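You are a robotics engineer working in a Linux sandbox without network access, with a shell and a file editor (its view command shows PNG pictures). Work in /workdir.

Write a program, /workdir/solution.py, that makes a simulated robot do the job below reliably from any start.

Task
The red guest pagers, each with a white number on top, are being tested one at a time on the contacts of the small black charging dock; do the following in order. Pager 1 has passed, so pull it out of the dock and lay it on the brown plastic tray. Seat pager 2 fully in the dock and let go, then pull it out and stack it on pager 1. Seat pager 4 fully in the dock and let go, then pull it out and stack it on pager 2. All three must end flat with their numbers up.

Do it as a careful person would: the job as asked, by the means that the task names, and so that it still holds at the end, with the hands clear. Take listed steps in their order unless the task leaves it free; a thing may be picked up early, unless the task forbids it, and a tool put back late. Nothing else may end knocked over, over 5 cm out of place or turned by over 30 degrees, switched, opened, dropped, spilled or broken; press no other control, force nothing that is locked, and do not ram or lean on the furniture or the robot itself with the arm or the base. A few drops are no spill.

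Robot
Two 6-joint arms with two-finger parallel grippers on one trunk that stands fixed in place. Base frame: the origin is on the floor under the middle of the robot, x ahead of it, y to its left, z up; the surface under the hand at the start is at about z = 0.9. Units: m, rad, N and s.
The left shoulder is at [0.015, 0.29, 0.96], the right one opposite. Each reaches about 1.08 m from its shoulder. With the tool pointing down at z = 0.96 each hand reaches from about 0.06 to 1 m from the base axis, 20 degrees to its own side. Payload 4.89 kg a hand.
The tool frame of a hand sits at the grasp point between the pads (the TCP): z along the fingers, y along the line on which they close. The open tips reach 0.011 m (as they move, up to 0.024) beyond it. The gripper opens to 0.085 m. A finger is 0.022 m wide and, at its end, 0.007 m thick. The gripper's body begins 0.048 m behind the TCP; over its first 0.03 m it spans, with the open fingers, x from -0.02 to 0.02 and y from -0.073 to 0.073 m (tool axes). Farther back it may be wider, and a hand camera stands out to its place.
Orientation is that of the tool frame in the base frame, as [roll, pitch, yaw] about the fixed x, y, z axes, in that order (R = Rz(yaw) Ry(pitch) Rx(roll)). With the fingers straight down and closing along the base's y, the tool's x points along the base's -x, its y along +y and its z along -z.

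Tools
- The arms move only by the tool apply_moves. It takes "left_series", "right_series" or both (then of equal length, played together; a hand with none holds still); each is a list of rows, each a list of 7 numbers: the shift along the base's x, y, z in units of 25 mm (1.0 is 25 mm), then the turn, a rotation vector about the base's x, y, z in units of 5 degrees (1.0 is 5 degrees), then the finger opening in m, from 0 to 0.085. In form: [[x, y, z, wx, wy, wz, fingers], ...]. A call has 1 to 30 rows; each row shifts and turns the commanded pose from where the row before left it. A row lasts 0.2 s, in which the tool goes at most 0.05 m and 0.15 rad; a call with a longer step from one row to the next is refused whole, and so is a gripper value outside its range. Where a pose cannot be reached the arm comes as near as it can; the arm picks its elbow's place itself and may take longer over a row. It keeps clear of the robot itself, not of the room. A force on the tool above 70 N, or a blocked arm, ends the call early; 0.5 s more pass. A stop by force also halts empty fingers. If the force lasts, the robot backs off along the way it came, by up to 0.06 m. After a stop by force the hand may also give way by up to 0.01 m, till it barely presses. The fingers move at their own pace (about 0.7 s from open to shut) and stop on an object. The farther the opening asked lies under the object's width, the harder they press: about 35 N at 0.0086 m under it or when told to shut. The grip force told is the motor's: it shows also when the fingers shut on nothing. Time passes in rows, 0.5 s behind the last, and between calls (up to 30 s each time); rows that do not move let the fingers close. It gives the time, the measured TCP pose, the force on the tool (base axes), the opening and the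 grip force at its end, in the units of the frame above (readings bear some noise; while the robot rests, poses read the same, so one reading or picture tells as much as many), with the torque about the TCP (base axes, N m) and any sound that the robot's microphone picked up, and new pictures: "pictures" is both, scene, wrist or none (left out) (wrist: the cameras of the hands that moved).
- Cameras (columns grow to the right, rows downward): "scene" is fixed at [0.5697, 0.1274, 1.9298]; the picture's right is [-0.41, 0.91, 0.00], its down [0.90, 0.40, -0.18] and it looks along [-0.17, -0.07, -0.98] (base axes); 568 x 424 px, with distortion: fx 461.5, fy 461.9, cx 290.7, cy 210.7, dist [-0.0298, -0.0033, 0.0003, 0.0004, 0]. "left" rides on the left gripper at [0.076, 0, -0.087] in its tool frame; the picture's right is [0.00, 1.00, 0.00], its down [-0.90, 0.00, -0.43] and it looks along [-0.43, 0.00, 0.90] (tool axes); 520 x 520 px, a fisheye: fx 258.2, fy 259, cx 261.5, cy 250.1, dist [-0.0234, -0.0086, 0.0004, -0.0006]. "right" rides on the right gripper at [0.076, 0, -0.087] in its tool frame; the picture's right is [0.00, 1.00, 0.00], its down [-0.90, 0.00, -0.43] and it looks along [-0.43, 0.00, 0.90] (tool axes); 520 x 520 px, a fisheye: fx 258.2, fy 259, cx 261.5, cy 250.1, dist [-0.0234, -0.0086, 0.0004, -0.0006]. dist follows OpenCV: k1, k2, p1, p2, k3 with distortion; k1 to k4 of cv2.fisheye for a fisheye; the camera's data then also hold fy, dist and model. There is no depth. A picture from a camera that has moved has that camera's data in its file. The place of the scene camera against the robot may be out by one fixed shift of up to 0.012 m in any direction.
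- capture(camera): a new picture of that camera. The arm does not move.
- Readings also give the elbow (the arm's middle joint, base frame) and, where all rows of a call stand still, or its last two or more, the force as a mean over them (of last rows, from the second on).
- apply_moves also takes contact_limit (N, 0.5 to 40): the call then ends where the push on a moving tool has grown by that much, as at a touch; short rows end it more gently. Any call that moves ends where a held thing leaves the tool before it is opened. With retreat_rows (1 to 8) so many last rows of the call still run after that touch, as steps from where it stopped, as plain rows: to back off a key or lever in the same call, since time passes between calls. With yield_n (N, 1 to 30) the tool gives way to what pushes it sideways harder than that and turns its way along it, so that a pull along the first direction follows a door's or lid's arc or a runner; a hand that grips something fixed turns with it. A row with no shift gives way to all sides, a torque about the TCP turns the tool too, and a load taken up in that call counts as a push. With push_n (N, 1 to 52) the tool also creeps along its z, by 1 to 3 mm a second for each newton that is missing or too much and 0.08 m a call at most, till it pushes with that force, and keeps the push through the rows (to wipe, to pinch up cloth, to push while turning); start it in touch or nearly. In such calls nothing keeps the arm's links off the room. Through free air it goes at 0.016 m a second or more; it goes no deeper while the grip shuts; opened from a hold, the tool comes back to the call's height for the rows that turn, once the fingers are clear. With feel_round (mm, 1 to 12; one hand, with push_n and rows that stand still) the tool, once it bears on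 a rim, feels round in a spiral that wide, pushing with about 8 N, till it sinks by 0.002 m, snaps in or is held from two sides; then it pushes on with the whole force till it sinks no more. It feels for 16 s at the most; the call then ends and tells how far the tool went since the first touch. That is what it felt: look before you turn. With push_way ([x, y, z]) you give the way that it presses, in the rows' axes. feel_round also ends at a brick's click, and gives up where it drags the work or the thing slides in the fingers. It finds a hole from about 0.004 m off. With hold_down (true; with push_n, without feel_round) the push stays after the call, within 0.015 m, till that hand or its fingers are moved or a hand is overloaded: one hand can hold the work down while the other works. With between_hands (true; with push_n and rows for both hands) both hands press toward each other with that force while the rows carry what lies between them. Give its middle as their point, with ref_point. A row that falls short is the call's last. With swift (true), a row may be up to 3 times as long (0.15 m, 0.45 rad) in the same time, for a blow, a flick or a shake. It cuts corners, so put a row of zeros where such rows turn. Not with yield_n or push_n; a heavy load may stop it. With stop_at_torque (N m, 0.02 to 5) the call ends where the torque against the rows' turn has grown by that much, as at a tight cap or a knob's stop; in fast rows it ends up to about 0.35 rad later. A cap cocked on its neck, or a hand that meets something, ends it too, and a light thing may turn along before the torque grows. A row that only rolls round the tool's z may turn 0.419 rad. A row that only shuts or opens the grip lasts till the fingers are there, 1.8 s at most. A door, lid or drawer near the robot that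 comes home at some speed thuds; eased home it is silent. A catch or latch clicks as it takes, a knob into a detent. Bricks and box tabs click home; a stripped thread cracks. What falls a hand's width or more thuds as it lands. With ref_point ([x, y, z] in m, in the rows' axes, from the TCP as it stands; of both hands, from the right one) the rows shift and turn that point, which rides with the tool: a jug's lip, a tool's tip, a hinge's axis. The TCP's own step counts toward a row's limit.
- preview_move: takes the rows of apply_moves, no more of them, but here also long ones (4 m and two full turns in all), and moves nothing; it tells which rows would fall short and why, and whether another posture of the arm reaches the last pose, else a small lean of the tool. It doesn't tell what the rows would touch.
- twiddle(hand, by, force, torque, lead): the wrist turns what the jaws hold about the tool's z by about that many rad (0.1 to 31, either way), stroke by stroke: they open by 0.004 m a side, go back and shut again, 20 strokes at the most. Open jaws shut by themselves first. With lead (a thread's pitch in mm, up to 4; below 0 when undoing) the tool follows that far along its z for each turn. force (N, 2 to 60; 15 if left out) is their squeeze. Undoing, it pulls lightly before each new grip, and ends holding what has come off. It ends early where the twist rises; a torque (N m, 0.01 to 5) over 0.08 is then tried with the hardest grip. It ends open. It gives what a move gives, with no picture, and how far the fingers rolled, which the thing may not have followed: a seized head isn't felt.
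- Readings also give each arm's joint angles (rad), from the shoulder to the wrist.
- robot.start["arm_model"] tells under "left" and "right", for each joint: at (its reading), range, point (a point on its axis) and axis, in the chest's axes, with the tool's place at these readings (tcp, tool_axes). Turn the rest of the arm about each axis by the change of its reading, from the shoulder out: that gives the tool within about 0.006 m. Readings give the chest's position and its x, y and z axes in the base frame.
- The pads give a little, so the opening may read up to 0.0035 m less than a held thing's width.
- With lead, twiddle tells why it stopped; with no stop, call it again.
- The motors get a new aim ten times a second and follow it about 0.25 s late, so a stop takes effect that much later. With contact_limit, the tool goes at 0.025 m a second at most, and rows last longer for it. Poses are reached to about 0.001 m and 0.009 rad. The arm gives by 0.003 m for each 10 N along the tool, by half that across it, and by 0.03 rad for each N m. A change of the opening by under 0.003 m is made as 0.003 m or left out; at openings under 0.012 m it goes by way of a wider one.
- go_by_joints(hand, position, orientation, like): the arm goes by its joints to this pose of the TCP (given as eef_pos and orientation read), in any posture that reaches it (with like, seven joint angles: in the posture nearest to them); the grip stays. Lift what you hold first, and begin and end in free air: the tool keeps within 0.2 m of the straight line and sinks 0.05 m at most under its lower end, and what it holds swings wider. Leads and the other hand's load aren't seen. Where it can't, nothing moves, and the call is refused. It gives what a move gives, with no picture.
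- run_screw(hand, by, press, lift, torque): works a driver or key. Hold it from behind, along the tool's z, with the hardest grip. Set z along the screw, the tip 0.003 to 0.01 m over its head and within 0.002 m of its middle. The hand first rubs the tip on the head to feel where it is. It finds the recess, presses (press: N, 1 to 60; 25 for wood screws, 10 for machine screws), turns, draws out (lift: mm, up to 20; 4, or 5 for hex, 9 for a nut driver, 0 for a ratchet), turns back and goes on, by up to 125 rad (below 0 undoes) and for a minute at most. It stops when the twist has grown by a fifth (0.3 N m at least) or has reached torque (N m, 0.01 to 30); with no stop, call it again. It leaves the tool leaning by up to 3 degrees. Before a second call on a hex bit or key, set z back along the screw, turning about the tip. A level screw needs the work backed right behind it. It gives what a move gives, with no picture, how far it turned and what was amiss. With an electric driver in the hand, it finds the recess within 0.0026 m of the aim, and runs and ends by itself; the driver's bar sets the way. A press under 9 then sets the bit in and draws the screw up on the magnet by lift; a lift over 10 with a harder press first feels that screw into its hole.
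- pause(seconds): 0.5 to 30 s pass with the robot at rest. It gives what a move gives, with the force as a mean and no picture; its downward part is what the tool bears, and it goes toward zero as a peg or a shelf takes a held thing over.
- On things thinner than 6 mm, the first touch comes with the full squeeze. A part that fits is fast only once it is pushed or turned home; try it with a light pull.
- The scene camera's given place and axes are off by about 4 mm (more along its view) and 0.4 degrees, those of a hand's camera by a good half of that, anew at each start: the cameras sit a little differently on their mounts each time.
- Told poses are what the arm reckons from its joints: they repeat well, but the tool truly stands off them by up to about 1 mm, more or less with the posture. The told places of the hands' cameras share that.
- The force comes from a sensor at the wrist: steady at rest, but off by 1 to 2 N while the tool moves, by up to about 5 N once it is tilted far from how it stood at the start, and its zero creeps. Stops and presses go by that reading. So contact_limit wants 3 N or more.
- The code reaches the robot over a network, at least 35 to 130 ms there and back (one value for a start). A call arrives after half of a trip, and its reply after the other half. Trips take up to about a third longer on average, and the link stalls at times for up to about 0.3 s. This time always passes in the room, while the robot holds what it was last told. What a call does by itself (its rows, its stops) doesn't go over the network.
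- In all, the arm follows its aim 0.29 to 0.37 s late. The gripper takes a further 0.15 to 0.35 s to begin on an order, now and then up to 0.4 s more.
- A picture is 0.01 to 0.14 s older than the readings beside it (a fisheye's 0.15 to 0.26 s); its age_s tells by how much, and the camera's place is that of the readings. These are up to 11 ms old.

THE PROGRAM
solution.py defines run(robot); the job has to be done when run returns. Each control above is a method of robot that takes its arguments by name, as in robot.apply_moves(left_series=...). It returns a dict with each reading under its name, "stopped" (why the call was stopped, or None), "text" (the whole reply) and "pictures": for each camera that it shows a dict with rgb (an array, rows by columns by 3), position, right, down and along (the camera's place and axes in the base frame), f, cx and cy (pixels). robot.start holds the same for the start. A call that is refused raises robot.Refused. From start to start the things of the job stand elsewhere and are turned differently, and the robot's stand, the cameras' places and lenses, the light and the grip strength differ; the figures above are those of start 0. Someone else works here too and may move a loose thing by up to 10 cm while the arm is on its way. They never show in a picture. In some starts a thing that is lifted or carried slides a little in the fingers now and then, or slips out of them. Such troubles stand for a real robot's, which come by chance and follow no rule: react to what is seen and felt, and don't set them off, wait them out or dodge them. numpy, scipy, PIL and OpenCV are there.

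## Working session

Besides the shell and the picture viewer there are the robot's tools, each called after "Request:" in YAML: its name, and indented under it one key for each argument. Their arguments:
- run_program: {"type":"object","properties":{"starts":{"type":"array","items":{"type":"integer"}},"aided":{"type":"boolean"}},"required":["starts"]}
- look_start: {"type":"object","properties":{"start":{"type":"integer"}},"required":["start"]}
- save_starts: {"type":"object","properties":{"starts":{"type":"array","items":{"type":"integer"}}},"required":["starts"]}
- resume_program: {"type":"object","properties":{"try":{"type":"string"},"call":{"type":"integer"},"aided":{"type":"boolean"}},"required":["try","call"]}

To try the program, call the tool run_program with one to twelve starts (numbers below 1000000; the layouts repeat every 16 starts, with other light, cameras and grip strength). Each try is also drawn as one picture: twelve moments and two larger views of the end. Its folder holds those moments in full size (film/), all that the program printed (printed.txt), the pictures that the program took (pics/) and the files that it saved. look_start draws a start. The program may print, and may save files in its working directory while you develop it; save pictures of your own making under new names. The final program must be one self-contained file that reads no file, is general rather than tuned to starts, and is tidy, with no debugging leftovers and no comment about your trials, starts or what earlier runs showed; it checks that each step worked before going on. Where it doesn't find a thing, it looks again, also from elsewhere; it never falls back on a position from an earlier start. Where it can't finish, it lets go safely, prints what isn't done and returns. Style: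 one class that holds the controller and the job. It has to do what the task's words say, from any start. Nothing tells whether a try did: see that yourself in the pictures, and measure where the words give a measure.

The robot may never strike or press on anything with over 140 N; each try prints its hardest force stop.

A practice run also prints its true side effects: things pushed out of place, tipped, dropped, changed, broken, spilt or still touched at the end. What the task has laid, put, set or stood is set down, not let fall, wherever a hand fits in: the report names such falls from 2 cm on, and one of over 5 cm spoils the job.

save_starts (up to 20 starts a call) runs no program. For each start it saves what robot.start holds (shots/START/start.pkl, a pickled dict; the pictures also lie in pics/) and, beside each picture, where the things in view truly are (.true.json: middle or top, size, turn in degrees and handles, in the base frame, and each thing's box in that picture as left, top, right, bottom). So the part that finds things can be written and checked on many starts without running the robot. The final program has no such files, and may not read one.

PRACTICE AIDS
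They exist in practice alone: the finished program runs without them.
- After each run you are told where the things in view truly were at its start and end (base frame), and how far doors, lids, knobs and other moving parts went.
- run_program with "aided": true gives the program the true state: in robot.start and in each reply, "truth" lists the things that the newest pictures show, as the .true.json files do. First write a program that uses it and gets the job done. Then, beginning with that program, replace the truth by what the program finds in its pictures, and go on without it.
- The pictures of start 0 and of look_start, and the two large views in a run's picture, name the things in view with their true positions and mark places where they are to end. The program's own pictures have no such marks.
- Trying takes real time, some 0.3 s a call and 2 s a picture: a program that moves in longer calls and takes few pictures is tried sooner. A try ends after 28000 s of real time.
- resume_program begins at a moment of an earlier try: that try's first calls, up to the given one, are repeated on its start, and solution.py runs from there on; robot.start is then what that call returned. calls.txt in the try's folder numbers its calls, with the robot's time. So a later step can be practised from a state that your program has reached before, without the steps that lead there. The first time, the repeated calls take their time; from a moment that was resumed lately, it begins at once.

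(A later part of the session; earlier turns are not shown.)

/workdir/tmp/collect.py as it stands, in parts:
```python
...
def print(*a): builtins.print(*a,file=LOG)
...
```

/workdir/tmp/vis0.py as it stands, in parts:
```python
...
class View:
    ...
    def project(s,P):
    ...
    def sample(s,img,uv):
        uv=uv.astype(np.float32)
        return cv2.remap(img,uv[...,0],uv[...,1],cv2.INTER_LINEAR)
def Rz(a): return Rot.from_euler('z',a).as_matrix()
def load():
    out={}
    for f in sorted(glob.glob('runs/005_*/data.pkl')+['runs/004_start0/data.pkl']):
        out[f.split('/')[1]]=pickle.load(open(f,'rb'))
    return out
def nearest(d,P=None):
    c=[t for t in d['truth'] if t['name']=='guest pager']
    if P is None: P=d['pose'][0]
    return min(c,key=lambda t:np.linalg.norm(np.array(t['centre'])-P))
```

View /workdir/tmp/m.png

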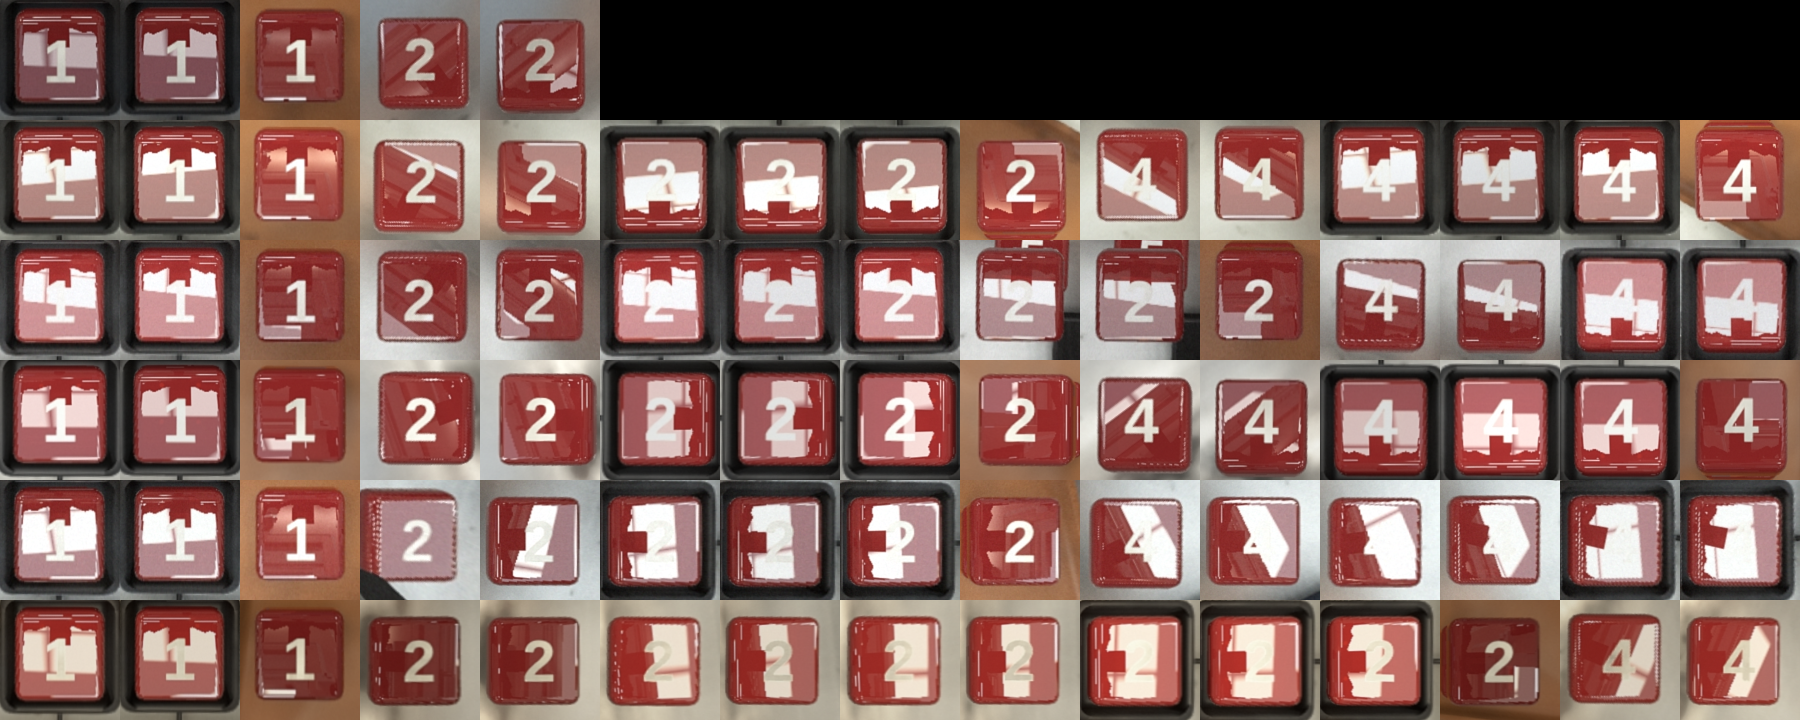

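```bash
cd /workdir; cat >> tmp/vis0.py <<'E'
def solid(a,b,h,rc,rt,rb=None):
    rb=rt if rb is None else rb
    t=np.linspace(0,np.pi/2,7); pts=[]
    for sz,re in((1,rt),(-1,rb)):
        for e in np.linspace(0,np.pi/2,6):
            r=max(rc-re+re*np.cos(e),1e-4); z=sz*(h/2-re+re*np.sin(e))
            for q,(sx,sy) in enumerate([(1,1),(-1,1),(-1,-1),(1,-1)]):
                an=t+q*np.pi/2
                pts.append(np.stack([sx*(a-rc)+r*np.cos(an),sy*(b-rc)+r*np.sin(an),0*an+z],-1))
    return np.vstack(pts)
def outline(v,pts,R,p,n=120):
    W=pts@R.T+p-v.C; z=(p-v.C)/np.linalg.norm(p-v.C)
    x=np.cross(z,v.R[:,1]); x/=np.linalg.norm(x); y=np.cross(z,x)
    q=np.stack([W@x,W@y],-1)/(W@z)[:,None]
    i=cv2.convexHull((q*1000).astype(np.float32),returnPoints=False)[:,0]; i=np.r_[i,i[0]]
    s=np.r_[0,np.cumsum(np.linalg.norm(np.diff(q[i],axis=0),axis=1))]
    u=(np.arange(n)+.5)/n*s[-1]
    X=np.stack([np.interp(u,s,pts[i,k]) for k in range(3)],-1)
    uv=v.project(X@R.T+p)
    t=np.roll(uv,-1,0)-np.roll(uv,1,0); N=np.stack([t[:,1],-t[:,0]],-1); N/=np.linalg.norm(N,axis=1)[:,None]
    N*=np.sign(np.sum(N*(uv-uv.mean(0))))
    return X,uv,N
def edges(v,img,uv,N,reach,th):
    o=np.arange(-reach-2,reach+2.01,0.5)
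    pr=v.sample(img,uv[:,None]+o[None,:,None]*N[:,None])
    g=cv2.GaussianBlur(pr,(9,1),1.5); g=(g[:,:-2]-g[:,2:])[:,3:-3]; oo=o[4:-4]
    k=np.clip(g.argmax(1),1,g.shape[1]-2); r=np.arange(len(k))
    a,b,c=g[r,k-1],g[r,k],g[r,k+1]
    d=oo[k]+0.5*np.clip(0.5*(a-c)/np.minimum(a-2*b+c,-1e-6),-1,1)
    return d,b>th,b
def fit(v,pts,R,p,img=None,reaches=(10,6,3,2,2),free=np.ones(6,bool),th=8):
    img=v.red if img is None else img
    for reach in reaches:
        X,uv,N=outline(v,pts,R,p); d,ok,b=edges(v,img,uv,N,reach,th)
        W=X@R.T; J=[]
        for k in range(6):
            e=np.eye(3)[k%3]*1e-5
            J.append(np.sum((v.project(W+p+(e if k<3 else np.cross(e,W)))-uv)*N,1)/1e-5)
        J=np.array(J).T[:,free]; x=np.zeros(J.shape[1])
        for it,sc in enumerate((reach,reach/2,reach/3,max(reach/5,.4),max(reach/5,.4))):
            r=d-J@x; w=ok/(1+(r/sc)**2)
            x=np.linalg.solve(J.T@(J*w[:,None])+np.diag(np.array([1e3]*3+[10.]*3)[free]),J.T@(w*d))
        r=d-J@x; f=np.zeros(6); f[free]=x
        p=p+f[:3]; R=Rot.from_rotvec(f[3:]).as_matrix()@R
    return R,p,r,ok,uv+(d-r)[:,None]*N,uv+d[:,None]*N
E
cat > tmp/shape.py <<'E'
import sys; sys.path.insert(0,'tmp')
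from vis0 import *
V=[]
for k,D in load().items():
    for d in D:
        if d['name'] in('p2_hover','p2_near','p4_hover','p4_near','p1tray_after'):
            t=nearest(d)
            if np.linalg.norm(np.array(t['centre'][:2])-d['pose'][0][:2])<0.01: V.append((k,d['name'],View(d['pic']),t))
print(len(V))
def ev(rc,re,h=0.024,show=False):
    pts=solid(.036,.036,h,rc,re); E=[]; dz=[]; ims=[]
    for k,n,v,t in V:
        R,p,r,ok,m,e=fit(v,pts,Rz(np.radians(t['yaw'])),np.array(t['centre']))
        E.append(np.mean(np.minimum(r[ok]**2,1))); w=Rot.from_matrix(R@Rz(np.radians(t['yaw'])).T).as_rotvec()
        dz.append(np.r_[1000*(p-t['centre']),np.degrees(w)])
        if show:
            print(k,n,np.round(dz[-1],1),ok.mean().round(2),np.sqrt(E[-1]).round(2))
            if n in('p4_near','p1tray_after') and len(ims)<6:
                c=m.mean(0).astype(int); im=cv2.resize(v.rgb[c[1]-95:c[1]+95,c[0]-95:c[0]+95,::-1].astype(np.uint8),None,fx=3,fy=3,interpolation=cv2.INTER_CUBIC)
                for q in m[::2]: cv2.circle(im,tuple(np.round((q-c+95+.5)*3-.5).astype(int).tolist()),1,(0,255,0),-1)
                ims.append(im)
    if show: cv2.imwrite('tmp/m.png',np.vstack([np.hstack(ims[:3]),np.hstack(ims[3:6])]))
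    return np.sqrt(np.mean(E)).round(3),np.round(np.mean(dz,0),2)
best=[]
for rc in (.006,.008,.010,.012):
    for re in (.002,.004,.006,.008):
        if re<=rc: e=ev(rc,re); print(rc,re,e); best.append((e[0],rc,re))
ev(*min(best)[1:],show=True)
E
python3 tmp/shape.py
```

```text
27
0.006 0.002 (np.float64(0.604), array([  6.15,  -0.32, -11.33,   0.63,   7.63,  -0.06]))
0.006 0.004 (np.float64(0.562), array([ 5.23, -0.38, -9.39,  0.4 ,  6.01, -0.19]))
0.006 0.006 (np.float64(0.505), array([ 4.38, -0.55, -7.73,  0.34,  4.29, -0.08]))
0.008 0.002 (np.float64(0.587), array([  6.05,  -0.33, -11.09,   0.58,   7.57,  -0.18]))
0.008 0.004 (np.float64(0.564), array([ 5.07, -0.37, -9.07,  0.67,  6.23, -0.14]))
0.008 0.006 (np.float64(0.515), array([ 4.24, -0.56, -7.45,  0.41,  4.36, -0.09]))
0.008 0.008 (np.float64(0.461), array([ 3.38, -0.6 , -5.47,  0.42,  3.19, -0.13]))
0.01 0.002 (np.float64(0.589), array([  5.91,  -0.33, -10.75,   0.77,   7.71,  -0.15]))
0.01 0.004 (np.float64(0.567), array([ 5.03, -0.36, -8.94,  0.83,  6.09, -0.11]))
0.01 0.006 (np.float64(0.544), array([ 4.12, -0.57, -7.17,  0.71,  4.55, -0.09]))
0.01 0.008 (np.float64(0.511), array([ 3.27, -0.62, -5.25,  0.73,  3.26, -0.07]))
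0.012 0.002 (np.float64(0.61), array([  5.9 ,  -0.3 , -10.72,   0.89,   7.72,  -0.1 ]))
0.012 0.004 (np.float64(0.595), array([ 4.96, -0.36, -8.77,  0.96,  6.05, -0.11]))
0.012 0.006 (np.float64(0.569), array([ 4.11, -0.55, -7.16,  0.82,  4.31, -0.04]))
0.012 0.008 (np.float64(0.553), array([ 3.22, -0.62, -5.13,  0.81,  3.24, -0.06]))
004_start0 p1tray_after [ 4.5 -0.6 -5.7 -0.2  4.4 -0.3] 0.88 0.49
004_start0 p2_hover [ 4.3 -0.8 -7.1  1.6  0.8  0.8] 0.99 0.44
004_start0 p2_near [  4.9  -7.3 -13.   -0.4  -4.2   1.3] 0.88 0.54
005_start1 p1tray_after [ 2.4 -1.2 -4.7  6.7  9.6  0.9] 0.97 0.62
005_start1 p2_hover [ 2.7 -0.4 -5.1 -1.9  2.1 -0.9] 1.0 0.32
005_start1 p2_near [ 3.7  0.6 -4.9 -1.8  2.4 -0.6] 1.0 0.42
005_start1 p4_hover [ 2.5 -0.3 -4.9 -1.6  1.8 -0.3] 1.0 0.34
005_start1 p4_near [ 3.3  1.  -4.5 -1.7  2.6 -0.1] 1.0 0.41
005_start2 p1tray_after [ 5.2 -0.4 -6.4 -1.3  4.4 -0.4] 0.99 0.49
005_start2 p2_hover [ 4.6 -0.2 -7.2 -1.3  0.2 -0.7] 0.99 0.41
005_start2 p2_near [ 4.6  2.5 -6.  -2.9  2.9 -0.8] 0.98 0.54
005_start2 p4_hover [ 5.1 -0.5 -7.  -0.9  3.9 -1. ] 0.98 0.46
005_start2 p4_near [ 5.3  0.1 -6.2  0.5  2.9 -0.6] 0.88 0.53
005_start3 p1tray_after [ 1.6 -1.  -1.4 -0.7  4.9 -0.4] 1.0 0.39
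005_start3 p2_hover [ 0.9 -1.2 -1.8  2.7  2.8  0.4] 1.0 0.32
005_start3 p2_near [ 1.  -1.2 -1.1  1.6  3.8  0.2] 1.0 0.43
005_start3 p4_hover [ 0.6 -1.1 -2.2  2.3  0.8  0.2] 1.0 0.37
005_start3 p4_near [ 0.3 -1.2 -0.7  2.7  3.4 -0.4] 0.89 0.51
005_start6 p1tray_after [ 2.7 -0.3 -5.6  5.7  9.7  0.7] 0.96 0.65
005_start6 p2_near [ 3.7  0.4 -5.6 -1.   3.2 -0.2] 0.95 0.44
005_start6 p4_hover [ 4.  -1.  -6.6  2.4  1.9  0.4] 1.0 0.51
005_start6 p4_near [ 3.2 -2.  -5.2  2.2  4.3 -0.1] 1.0 0.56
005_start9 p1tray_after [ 3.8 -0.9 -7.1 -0.3  5.2 -0.2] 0.82 0.47
005_start9 p2_hover [ 3.9 -0.5 -7.1  0.6  3.5  0. ] 0.91 0.38
005_start9 p2_near [ 4.3 -0.4 -6.6  0.6  3.6  0.2] 0.99 0.5
005_start9 p4_hover [ 3.7  0.2 -7.2 -1.4  2.3 -1. ] 1.0 0.32
005_start9 p4_near [ 4.5  1.2 -6.8 -0.9  2.9 -0.5] 1.0 0.34
```

View /workdir/tmp/m.png

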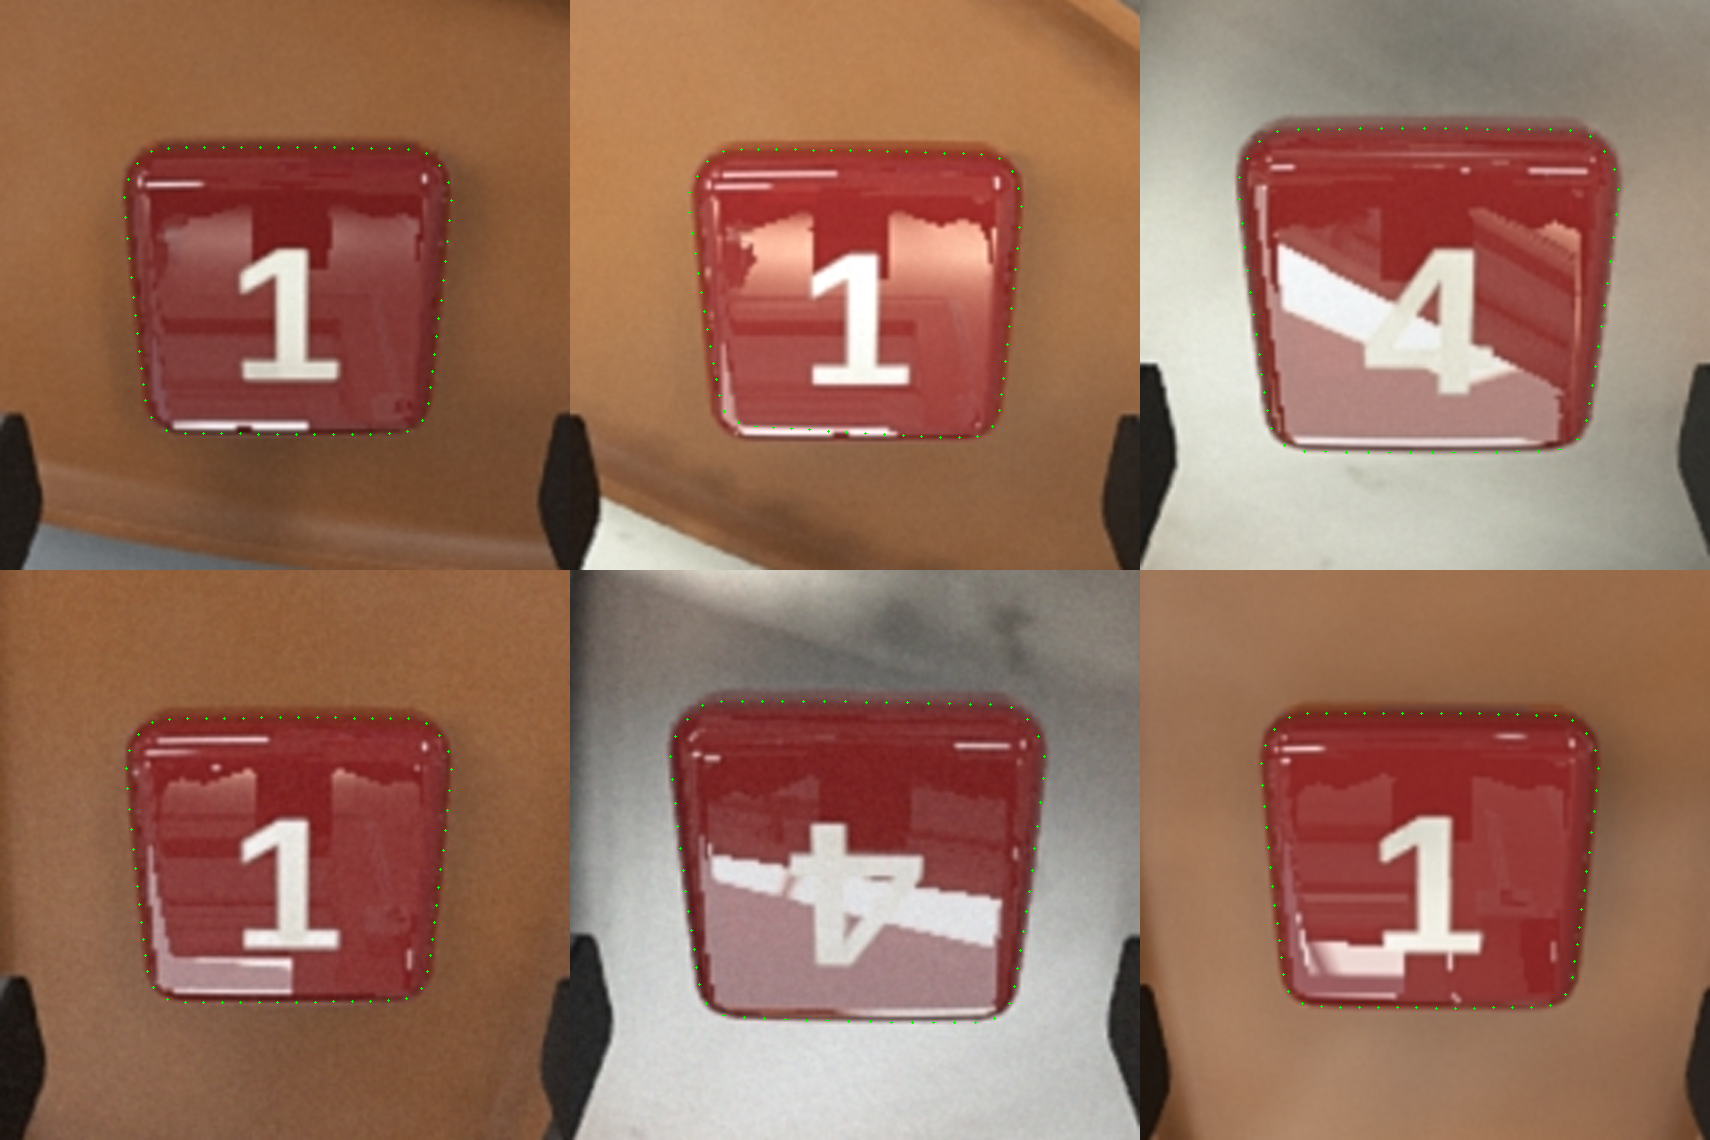

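```bash
cd /workdir; cat >> tmp/vis0.py <<'E'
def edges_rgb(v,uv,N,reach,th=6,frac=0.45):
    o=np.arange(-reach-7,reach+2.01,0.5)
    P=uv[:,None]+o[None,:,None]*N[:,None]; T=N[:,None,::-1]*[1,-1]
    pr=sum(v.sample(v.rgb,P+k*T) for k in(-1,0,1))/3
    red=pr@np.float32([1,-2,1])
    g=cv2.GaussianBlur(pr,(7,1),1.0); g=np.linalg.norm(g[:,:-2]-g[:,2:],axis=2); oo=o[1:-1]
    inw=np.abs(oo)<=reach+.01
    peak=np.zeros_like(g,bool); peak[:,1:-1]=(g[:,1:-1]>=g[:,:-2])&(g[:,1:-1]>g[:,2:])
    peak&=inw&(g>th)&(g>frac*(g*inw).max(1,keepdims=True))
    k=g.shape[1]-1-peak[:,::-1].argmax(1); k=np.clip(k,1,g.shape[1]-2); r=np.arange(len(k))
    a,b,c=g[r,k-1],g[r,k],g[r,k+1]
    d=oo[k]+0.5*np.clip(0.5*(a-c)/np.minimum(a-2*b+c,-1e-6),-1,1)
    return d,peak.any(1)&(red[:,:14+2*int(reach)].max(1)>red[:,-1]+15),b
_e=edges
def edges(v,img,uv,N,reach,th):
    return _e(v,img,uv,N,reach,th) if reach>4 else edges_rgb(v,uv,N,reach)
E
sed -i 's/for rc in (.006,.008,.010,.012)/for rc in (.007,.008,.009,.010)/; s/for re in (.002,.004,.006,.008)/for re in (.005,.006,.007,.008,.009)/' tmp/shape.py; sed -i 's/reaches=(10,6,3,2,2)/reaches=(10,6,4,3,2,2)/' tmp/vis0.py; python3 tmp/shape.py | sed 's/np.float64//; s/array//'
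```

```text
27
0.007 0.005 ((0.449), ([ 2.81, -0.47, -6.69,  0.04,  2.85, -0.22]))
0.007 0.006 ((0.452), ([ 2.56, -0.54, -5.74,  0.19,  2.67, -0.24]))
0.007 0.007 ((0.438), ([ 2.14, -0.56, -4.74,  0.26,  2.19, -0.22]))
0.008 0.005 ((0.43), ([ 2.68, -0.52, -6.55,  0.13,  2.7 , -0.23]))
0.008 0.006 ((0.399), ([ 2.21, -0.48, -5.55,  0.04,  2.06, -0.24]))
0.008 0.007 ((0.404), ([ 2.01, -0.54, -4.63,  0.19,  1.97, -0.24]))
0.008 0.008 ((0.389), ([ 1.61, -0.56, -3.65,  0.23,  1.51, -0.23]))
0.009 0.005 ((0.419), ([ 2.47, -0.49, -6.37,  0.17,  2.39, -0.21]))
0.009 0.006 ((0.394), ([ 2.04, -0.52, -5.38,  0.18,  1.83, -0.23]))
0.009 0.007 ((0.371), ([ 1.7 , -0.5 , -4.42,  0.16,  1.48, -0.23]))
0.009 0.008 ((0.369), ([ 1.44, -0.53, -3.49,  0.2 ,  1.26, -0.23]))
0.009 0.009 ((0.361), ([ 1.15, -0.58, -2.55,  0.33,  0.98, -0.21]))
0.01 0.005 ((0.445), ([ 2.48, -0.51, -6.26,  0.42,  2.58, -0.14]))
0.01 0.006 ((0.422), ([ 1.98, -0.5 , -5.26,  0.35,  1.88, -0.17]))
0.01 0.007 ((0.398), ([ 1.56, -0.53, -4.27,  0.31,  1.3 , -0.2 ]))
0.01 0.008 ((0.378), ([ 1.24, -0.52, -3.31,  0.29,  0.99, -0.19]))
0.01 0.009 ((0.359), ([ 0.86, -0.54, -2.35,  0.33,  0.54, -0.19]))
004_start0 p1tray_after [ 2.1 -0.7 -3.5  2.3  1.7  0.2] 1.0 0.41
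004_start0 p2_hover [ 2.9 -0.4 -4.2  0.4 -0.5  0.5] 1.0 0.36
004_start0 p2_near [ 3.4 -4.6 -7.5 -0.9 -1.2  0.9] 0.98 0.47
005_start1 p1tray_after [ 0.  -1.2 -2.2  2.8  1.6 -0.1] 1.0 0.39
005_start1 p2_hover [ 1.1 -0.4 -2.1 -1.9  2.3 -0.6] 0.99 0.34
005_start1 p2_near [ 2.3  0.  -2.  -2.   3.2 -0.5] 0.98 0.41
005_start1 p4_hover [ 0.7 -0.5 -1.7 -1.6  1.8 -0.4] 1.0 0.34
005_start1 p4_near [ 0.4 -0.8 -1.4  0.  -0.1 -0.1] 1.0 0.27
005_start2 p1tray_after [ 1.9 -0.4 -3.8  3.7  1.7  0.3] 0.98 0.4
005_start2 p2_hover [ 3.3 -0.5 -4.5 -0.9  0.2 -0.7] 1.0 0.38
005_start2 p2_near [ 2.2  0.7 -4.2  0.2 -1.2 -0.5] 0.93 0.35
005_start2 p4_hover [ 2.3 -0.7 -3.8  0.4  0.1 -0.5] 0.99 0.43
005_start2 p4_near [ 2.2 -0.3 -3.4  0.4 -0.5 -0.4] 0.99 0.28
005_start3 p1tray_after [-1.5 -0.8  2.   1.   0.5 -0.1] 1.0 0.24
005_start3 p2_hover [-2.2 -0.4  2.4  0.5  0.2 -0.1] 0.91 0.3
005_start3 p2_near [-2.3 -0.   2.   0.3 -0.4 -0.1] 1.0 0.31
005_start3 p4_hover [-2.  -0.2  2.3 -2.1 -0.  -1.7] 0.99 0.45
005_start3 p4_near [-2.3  0.9  2.1 -0.3  0.1 -0.3] 0.92 0.31
005_start6 p1tray_after [ 0.3 -0.3 -3.4  2.   1.6  0.2] 1.0 0.39
005_start6 p2_near [ 0.6 -0.6 -2.7  0.2 -0.1 -0.2] 0.98 0.25
005_start6 p4_hover [ 1.4 -0.6 -2.9  0.1  0.6 -0.3] 1.0 0.42
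005_start6 p4_near [ 0.3 -0.7 -3.   0.2 -0.4 -0.1] 0.99 0.28
005_start9 p1tray_after [ 0.9 -0.9 -4.   2.6  1.   0.1] 0.98 0.46
005_start9 p2_hover [ 2.2 -0.5 -3.8  0.4  3.   0.2] 0.99 0.44
005_start9 p2_near [ 1.2 -0.4 -3.6  0.5 -0.1  0.2] 0.94 0.31
005_start9 p4_hover [ 0.6 -0.3 -3.1  0.3  0.1 -0.4] 1.0 0.29
005_start9 p4_near [ 1.1 -0.  -3.4  0.1 -0.4 -0.6] 1.0 0.27
```

```bash
cd /workdir
cat > tmp/digits.py <<'E'
import sys; sys.path.insert(0,'tmp')
from vis0 import *
pts=solid(.036,.036,.024,.010,.0098)
acc={}
g=(np.mgrid[0:240,0:240]-119.5)*0.25/1000
free=np.array([1,1,1,0,0,1],bool)
def add(dig,v,t):
    R,p,r,ok,m,e=fit(v,pts,Rz(np.radians(t['yaw'])),np.array(t['centre']),free=free)
    if np.mean(ok&(abs(r)<1))<0.8: return
    P=np.stack([g[1],-g[0],0*g[0]+0.012],-1)@R.T+p
    im=v.sample(v.red,v.project(P)); hi=np.percentile(im,60)
    if np.mean(im<0.35*hi)>0.22 or hi<45: return
    acc.setdefault(dig,[]).append((np.clip(1-im/hi,0,1),v.sample(v.rgb[...,1],v.project(P))))
for k,D in load().items():
    for d in D:
        n=d['name']
        if d['cam']=='scene': continue
        v=View(d['pic'])
        if n[0]=='p' and ('lifted' in n or 'over' in n or 'near' in n or n=='p1tray_after') and 'dock' not in n and 'out' not in n and '_re' not in n:
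            t=nearest(d)
            if np.linalg.norm(np.array(t['centre'][:2])-d['pose'][0][:2])<0.01: add(n[1],v,t)
        if n in('survey',) or 'tray' in n:
            dock=[t for t in D[0]['truth'] if t['name']=='pager dock'][0]['top']
            P=np.array(dock)+[-.148,.16,0]; t=nearest(d,P)
            if np.linalg.norm(np.array(t['centre'])-P)<0.01 and np.linalg.norm(v.project(P)-v.c)<150 and v.project(P)[1]<290: add('5',v,t)
ims=[]
for dig in '1245':
    A=acc[dig]; G=np.mean([(b-np.percentile(b,30))/(np.percentile(b,95)-np.percentile(b,30)) for a,b in A],0)
    G=(G-np.percentile(G,40))/(np.percentile(G,95)-np.percentile(G,40))
    G=cv2.resize(G,None,fx=2,fy=2,interpolation=cv2.INTER_CUBIC)
    cs,_=cv2.findContours((G>0.55).astype(np.uint8),cv2.RETR_CCOMP,cv2.CHAIN_APPROX_NONE)
    im=cv2.cvtColor(np.clip(G*200+20,0,255).astype(np.uint8),cv2.COLOR_GRAY2BGR)
    print(dig,len(A))
    for c in cs:
        if cv2.contourArea(c)<800: continue
        a=cv2.approxPolyDP(c,3,True); cv2.polylines(im,[a],True,(0,0,255),1)
        q=(a[:,0]-239.5)*0.125*[1,-1]; print('  ',' '.join(f'{x:.1f},{y:.1f}' for x,y in q))
    ims.append(im)
cv2.imwrite('tmp/m.png',np.hstack(ims)[40:440])
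E
python3 tmp/digits.py
cat > tmp/dock.py <<'E'
import sys; sys.path.insert(0,'tmp')
import vis0
from vis0 import *
vis0.edges=vis0._e
V=[]
for k,D in load().items():
    for d in D:
        if d['name'] in('dockfar','p1_hover','p1_turn','p1_near','p2dock_after'):
            t=[t for t in d['truth'] if t['name']=='pager dock']
            if t: V.append((k,d['name'],View(d['pic']),np.array(t[0]['top'])*[1,1,0]+[0,0,0.9125]))
def ev(a,rc,rt,rb,show=False):
    pts=solid(a,a,.025,rc,rt,rb); E=[];dz=[]
    for k,n,v,c in V:
        R,p,r,ok,m,e=fit(v,pts,np.eye(3),c,img=-v.rgb[...,1],free=np.array([1,1,1,0,0,1],bool),reaches=(8,4,3,2))
        E.append(np.mean(np.minimum(r[ok]**2,1))); dz.append(np.r_[1000*(p-c),np.degrees(Rot.from_matrix(R).as_rotvec()[2])])
        if show: print(k,n,np.round(dz[-1],1),np.mean(ok&(abs(r)<1)).round(2))
    return float(np.sqrt(np.mean(E)).round(3)),np.round(np.mean(dz,0),2)
B=[]
for a in(.050,):
  for rc in(.010,.012,.014,.016):
    for rt in(.002,.004):
      for rb in(.0005,.002,.004):
        e=ev(a,rc,rt,rb); B.append((e[0],(a,rc,rt,rb),e[1]))
B.sort(key=lambda x:x[0])
for b in B[:5]: print(b)
ev(*B[0][1],show=True)
E
python3 tmp/dock.py
```

```text
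1 11
   -2.2,15.2 -8.6,11.3 -9.8,9.9 -9.4,6.1 -3.3,9.4 -2.3,9.1 -2.3,-10.3 -3.2,-11.2 -9.3,-11.2 -9.9,-12.1 -9.9,-15.2 -9.1,-15.9 10.4,-15.8 11.3,-14.3 10.8,-11.3 4.9,-11.2 4.2,-10.3 3.9,14.8 3.6,15.3
2 13
   -5.8,14.8 -9.6,11.3 -10.6,8.9 -10.6,7.2 -5.1,6.8 -3.1,9.9 -0.1,10.8 3.1,9.3 3.7,5.9 1.9,2.8 -4.8,-3.2 -9.4,-8.2 -11.2,-11.6 -11.1,-15.4 10.1,-15.6 10.6,-14.7 10.6,-11.3 9.8,-10.6 -2.4,-10.7 -3.3,-10.1 -2.3,-8.2 5.4,-1.8 8.8,2.2 10.1,5.6 10.1,8.8 9.1,11.7 7.2,13.8 3.3,15.6 -1.1,15.9
4 6
   1.9,15.8 0.2,14.6 -9.1,1.1 -11.9,-4.6 -12.1,-8.7 -11.4,-9.3 -9.1,-9.6 1.3,-9.2 2.2,-9.9 2.4,-15.2 7.3,-15.6 8.2,-14.9 8.3,-9.7 12.3,-8.8 12.4,-5.2 11.7,-4.4 8.9,-4.4 8.3,-3.8 8.2,15.1 7.4,15.8
   1.6,7.6 2.2,5.8 1.9,-3.9 -5.6,-3.9 -5.6,-2.9
   -10.4,17.6 -11.8,17.3 -14.1,15.6 -13.9,13.8 -15.6,12.1 -16.2,8.7 -14.8,9.4 -14.2,12.3 -13.3,13.4 -12.2,13.4 -11.2,12.4 -8.9,12.8 -8.9,15.9
5 3
   -29.9,11.6 -29.9,2.2 -29.3,0.9 -28.2,2.9 -28.9,9.8
   -8.3,15.6 -9.4,14.8 -10.1,13.1 -10.6,-0.4 -8.6,-2.3 -5.8,-2.3 -1.3,-0.6 1.8,-0.8 3.9,-2.9 4.3,-5.9 3.4,-8.7 1.7,-10.3 -2.2,-10.2 -5.4,-7.7 -6.9,-7.2 -10.3,-7.8 -11.1,-8.7 -10.8,-10.3 -8.3,-13.8 -5.2,-15.6 1.9,-16.1 4.7,-15.3 8.1,-13.3 10.3,-10.4 11.3,-6.9 10.6,-0.7 8.6,2.6 5.4,4.8 1.7,5.4 -2.8,5.3 -3.7,6.4 -3.7,8.6 -2.8,10.1 -1.6,10.4 7.8,10.6 9.3,12.2 9.3,14.1 8.6,15.1 6.8,15.8
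(0.47, (0.05, 0.012, 0.002, 0.004), array([ 0.44, -0.6 , -1.62, -0.14]))
(0.471, (0.05, 0.012, 0.004, 0.004), array([ 0.23, -0.6 , -0.07, -0.14]))
(0.493, (0.05, 0.01, 0.002, 0.004), array([ 0.77, -0.6 , -1.95, -0.14]))
(0.5, (0.05, 0.01, 0.004, 0.004), array([ 0.54, -0.6 , -0.38, -0.12]))
(0.506, (0.05, 0.012, 0.002, 0.002), array([ 0.58, -0.6 , -1.69, -0.14]))
004_start0 dockfar [ 3.3 -0.5 -3.5  0. ] 0.94
004_start0 p1_hover [ 1.8 -0.3 -2.3 -0.1] 0.74
004_start0 p1_turn [ 0.4 -0.8 -2.1  0. ] 0.96
004_start0 p1_turn [ 1.6  0.9 -2.  -0.1] 0.95
004_start0 p1_near [ 2.  -0.3 -2.  -0.1] 0.73
005_start1 dockfar [ 0.9 -1.2 -2.5  0.1] 0.9
005_start1 p1_hover [ 0.  -1.1 -1.3 -0. ] 0.75
005_start1 p1_turn [-0.8 -0.6 -1.2  0.1] 0.94
005_start1 p1_turn [ 0.1 -1.3 -1.3 -0. ] 0.97
005_start1 p1_near [ 0.7 -0.9 -1.  -0.1] 0.57
005_start1 p2dock_after [-0.1 -1.2 -1.2 -0.1] 0.78
005_start2 dockfar [ 3.  -0.8 -3.3 -0.2] 0.93
005_start2 p1_hover [ 2.3 -0.6 -3.5 -0.1] 0.83
005_start2 p1_turn [ 1.  -1.6 -2.9 -0.1] 0.97
005_start2 p1_turn [ 1.3  0.5 -2.9 -0.2] 0.92
005_start2 p1_near [ 1.7 -0.7 -2.9 -0.1] 0.77
005_start2 p2dock_after [ 1.7 -0.5 -2.9 -0.2] 0.84
005_start3 dockfar [-1.8 -0.8  1.7 -0.1] 0.97
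005_start3 p1_hover [-2.2 -0.5  2.8 -0.1] 0.95
005_start3 p1_turn [-2.5  1.3  2.4 -0.1] 0.97
005_start3 p1_turn [-1.1 -2.1  2.2 -0.2] 0.95
005_start3 p1_near [-2.2 -0.4  2.8 -0.2] 0.9
005_start3 p2dock_after [-2.2 -0.7  2.4 -0.2] 0.94
005_start6 dockfar [ 1.5 -1.3 -3.5 -0.4] 0.94
005_start6 p1_hover [ 0.6 -0.8 -2.2 -0.4] 0.73
005_start6 p1_turn [-0.3 -0.3 -2.5 -0.2] 0.94
005_start6 p1_turn [ 0.9 -0.7 -2.3 -0.4] 0.92
005_start6 p1_near [ 0.9 -0.9 -2.2 -0.3] 0.68
005_start6 p2dock_after [ 0.1 -0.7 -2.4 -0.2] 0.77
005_start9 dockfar [ 1.3 -0.3 -3.  -0.1] 0.96
005_start9 p1_hover [ 0.4 -0.4 -2.9 -0.2] 0.89
005_start9 p1_turn [-0.1 -0.5 -2.8 -0.1] 0.97
005_start9 p1_turn [ 0.8  0.1 -3.1 -0.2] 0.96
005_start9 p1_near [ 0.4 -0.6 -2.8 -0.2] 0.89
005_start9 p2dock_after [ 0.3 -0.3 -2.7 -0.2] 0.92
```

View /workdir/tmp/m.png

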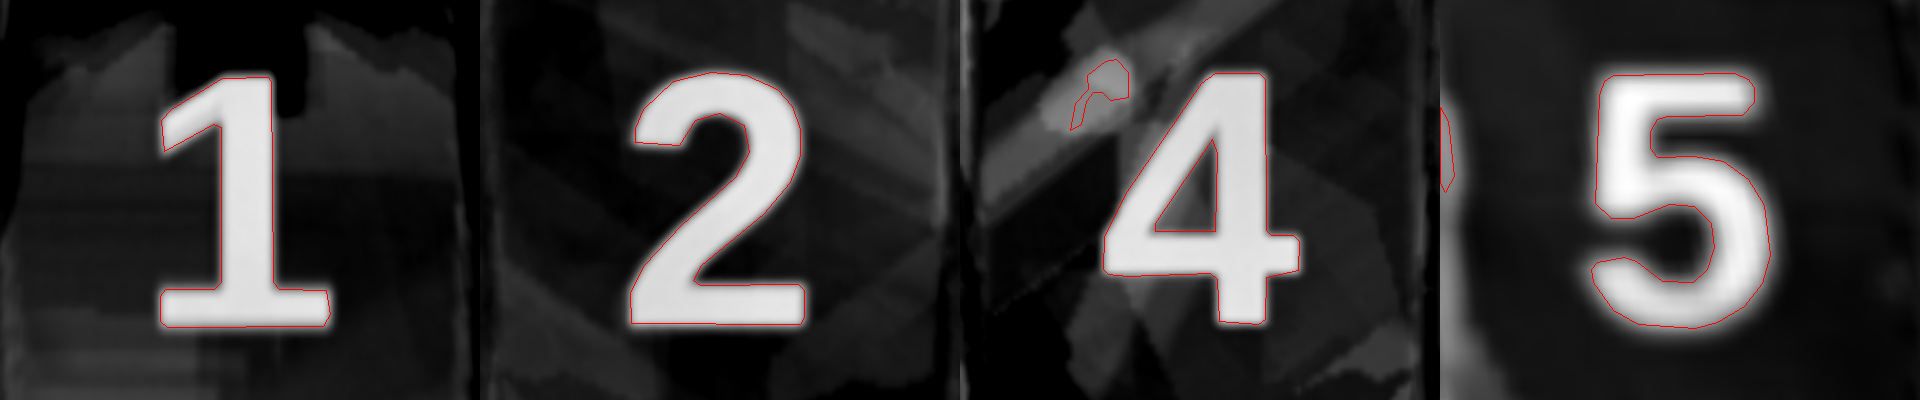

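```bash
cd /workdir
grep -n -m12 -A6 "0.61  -0.036" runs/005_start6/log.txt | cut -c1-110 | head -8; cat > tmp/lamp.py <<'E'
import sys; sys.path.insert(0,'tmp')
from vis0 import *
g=np.mgrid[-70:20:0.5,-35:35:0.5]/1000
rows=[]
for k,D in load().items():
    if '004' in k: continue
    dock=np.array([t for t in D[0]['truth'] if t['name']=='pager dock'][0]['top']); ims=[]
    for d in D:
        if d['name'] in('dockfar','p1_hover','p1_lifted','p2dock_after','waited','p4dock_after'):
            v=View(d['pic']); P=np.stack([g[0],g[1],0*g[0]+.002],-1)+dock
            ims.append(v.sample(v.rgb,v.project(P))[:100])
    rows.append(np.hstack(ims[:6]))
A=np.vstack(rows).astype(np.uint8)
# top views of the counter
g=np.mgrid[0.22:0.95:0.003,-0.45:0.55:0.003]; P=np.stack([g[0],g[1],0*g[0]+.905],-1); T=[]
for k,D in list(load().items())[1:6]:
    r=[]
    for d in D[:2]:
        v=View(d['pic']); r.append(v.sample(v.rgb,v.project(P)))
    T.append(np.vstack(r))
T=np.hstack(T).astype(np.uint8)
A=np.pad(A,((0,0),(0,T.shape[1]-A.shape[1]),(0,0)))
cv2.imwrite('tmp/m.png',np.vstack([A,T])[...,::-1])
E
python3 tmp/lamp.py
```

```text
26:go [ 0.61  -0.036  0.985] t 44.3 [0.6098, -0.0357, 0.9849] F [0.1, 0.1, 0.0] o 0.0852 0.0 []
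27-    pager [0.684, -0.066, 0.912] 17.0 0
28-go [ 0.684 -0.066  0.962] t 46.0 [0.6838, -0.0653, 0.9613] F [-0.1, 0.0, 0.1] o 0.0852 0.0 []
29-    pager [0.684, -0.066, 0.912] 17.0 0
30-go [ 0.684  -0.066   0.9335] t 48.4 [0.6835, -0.0652, 0.933] F [-0.1, 0.3, 0.3] o 0.0852 0.1 []
31-grip None t 50.1 [0.6835, -0.0652, 0.9333] F [-0.2, 0.0, 1.2] o 0.072 39.0 []
32-go [ 0.684 -0.066  0.985] t 52.1 [0.6834, -0.0657, 0.9845] F [0.0, -0.3, -0.9] o 0.072 39.3 []
```

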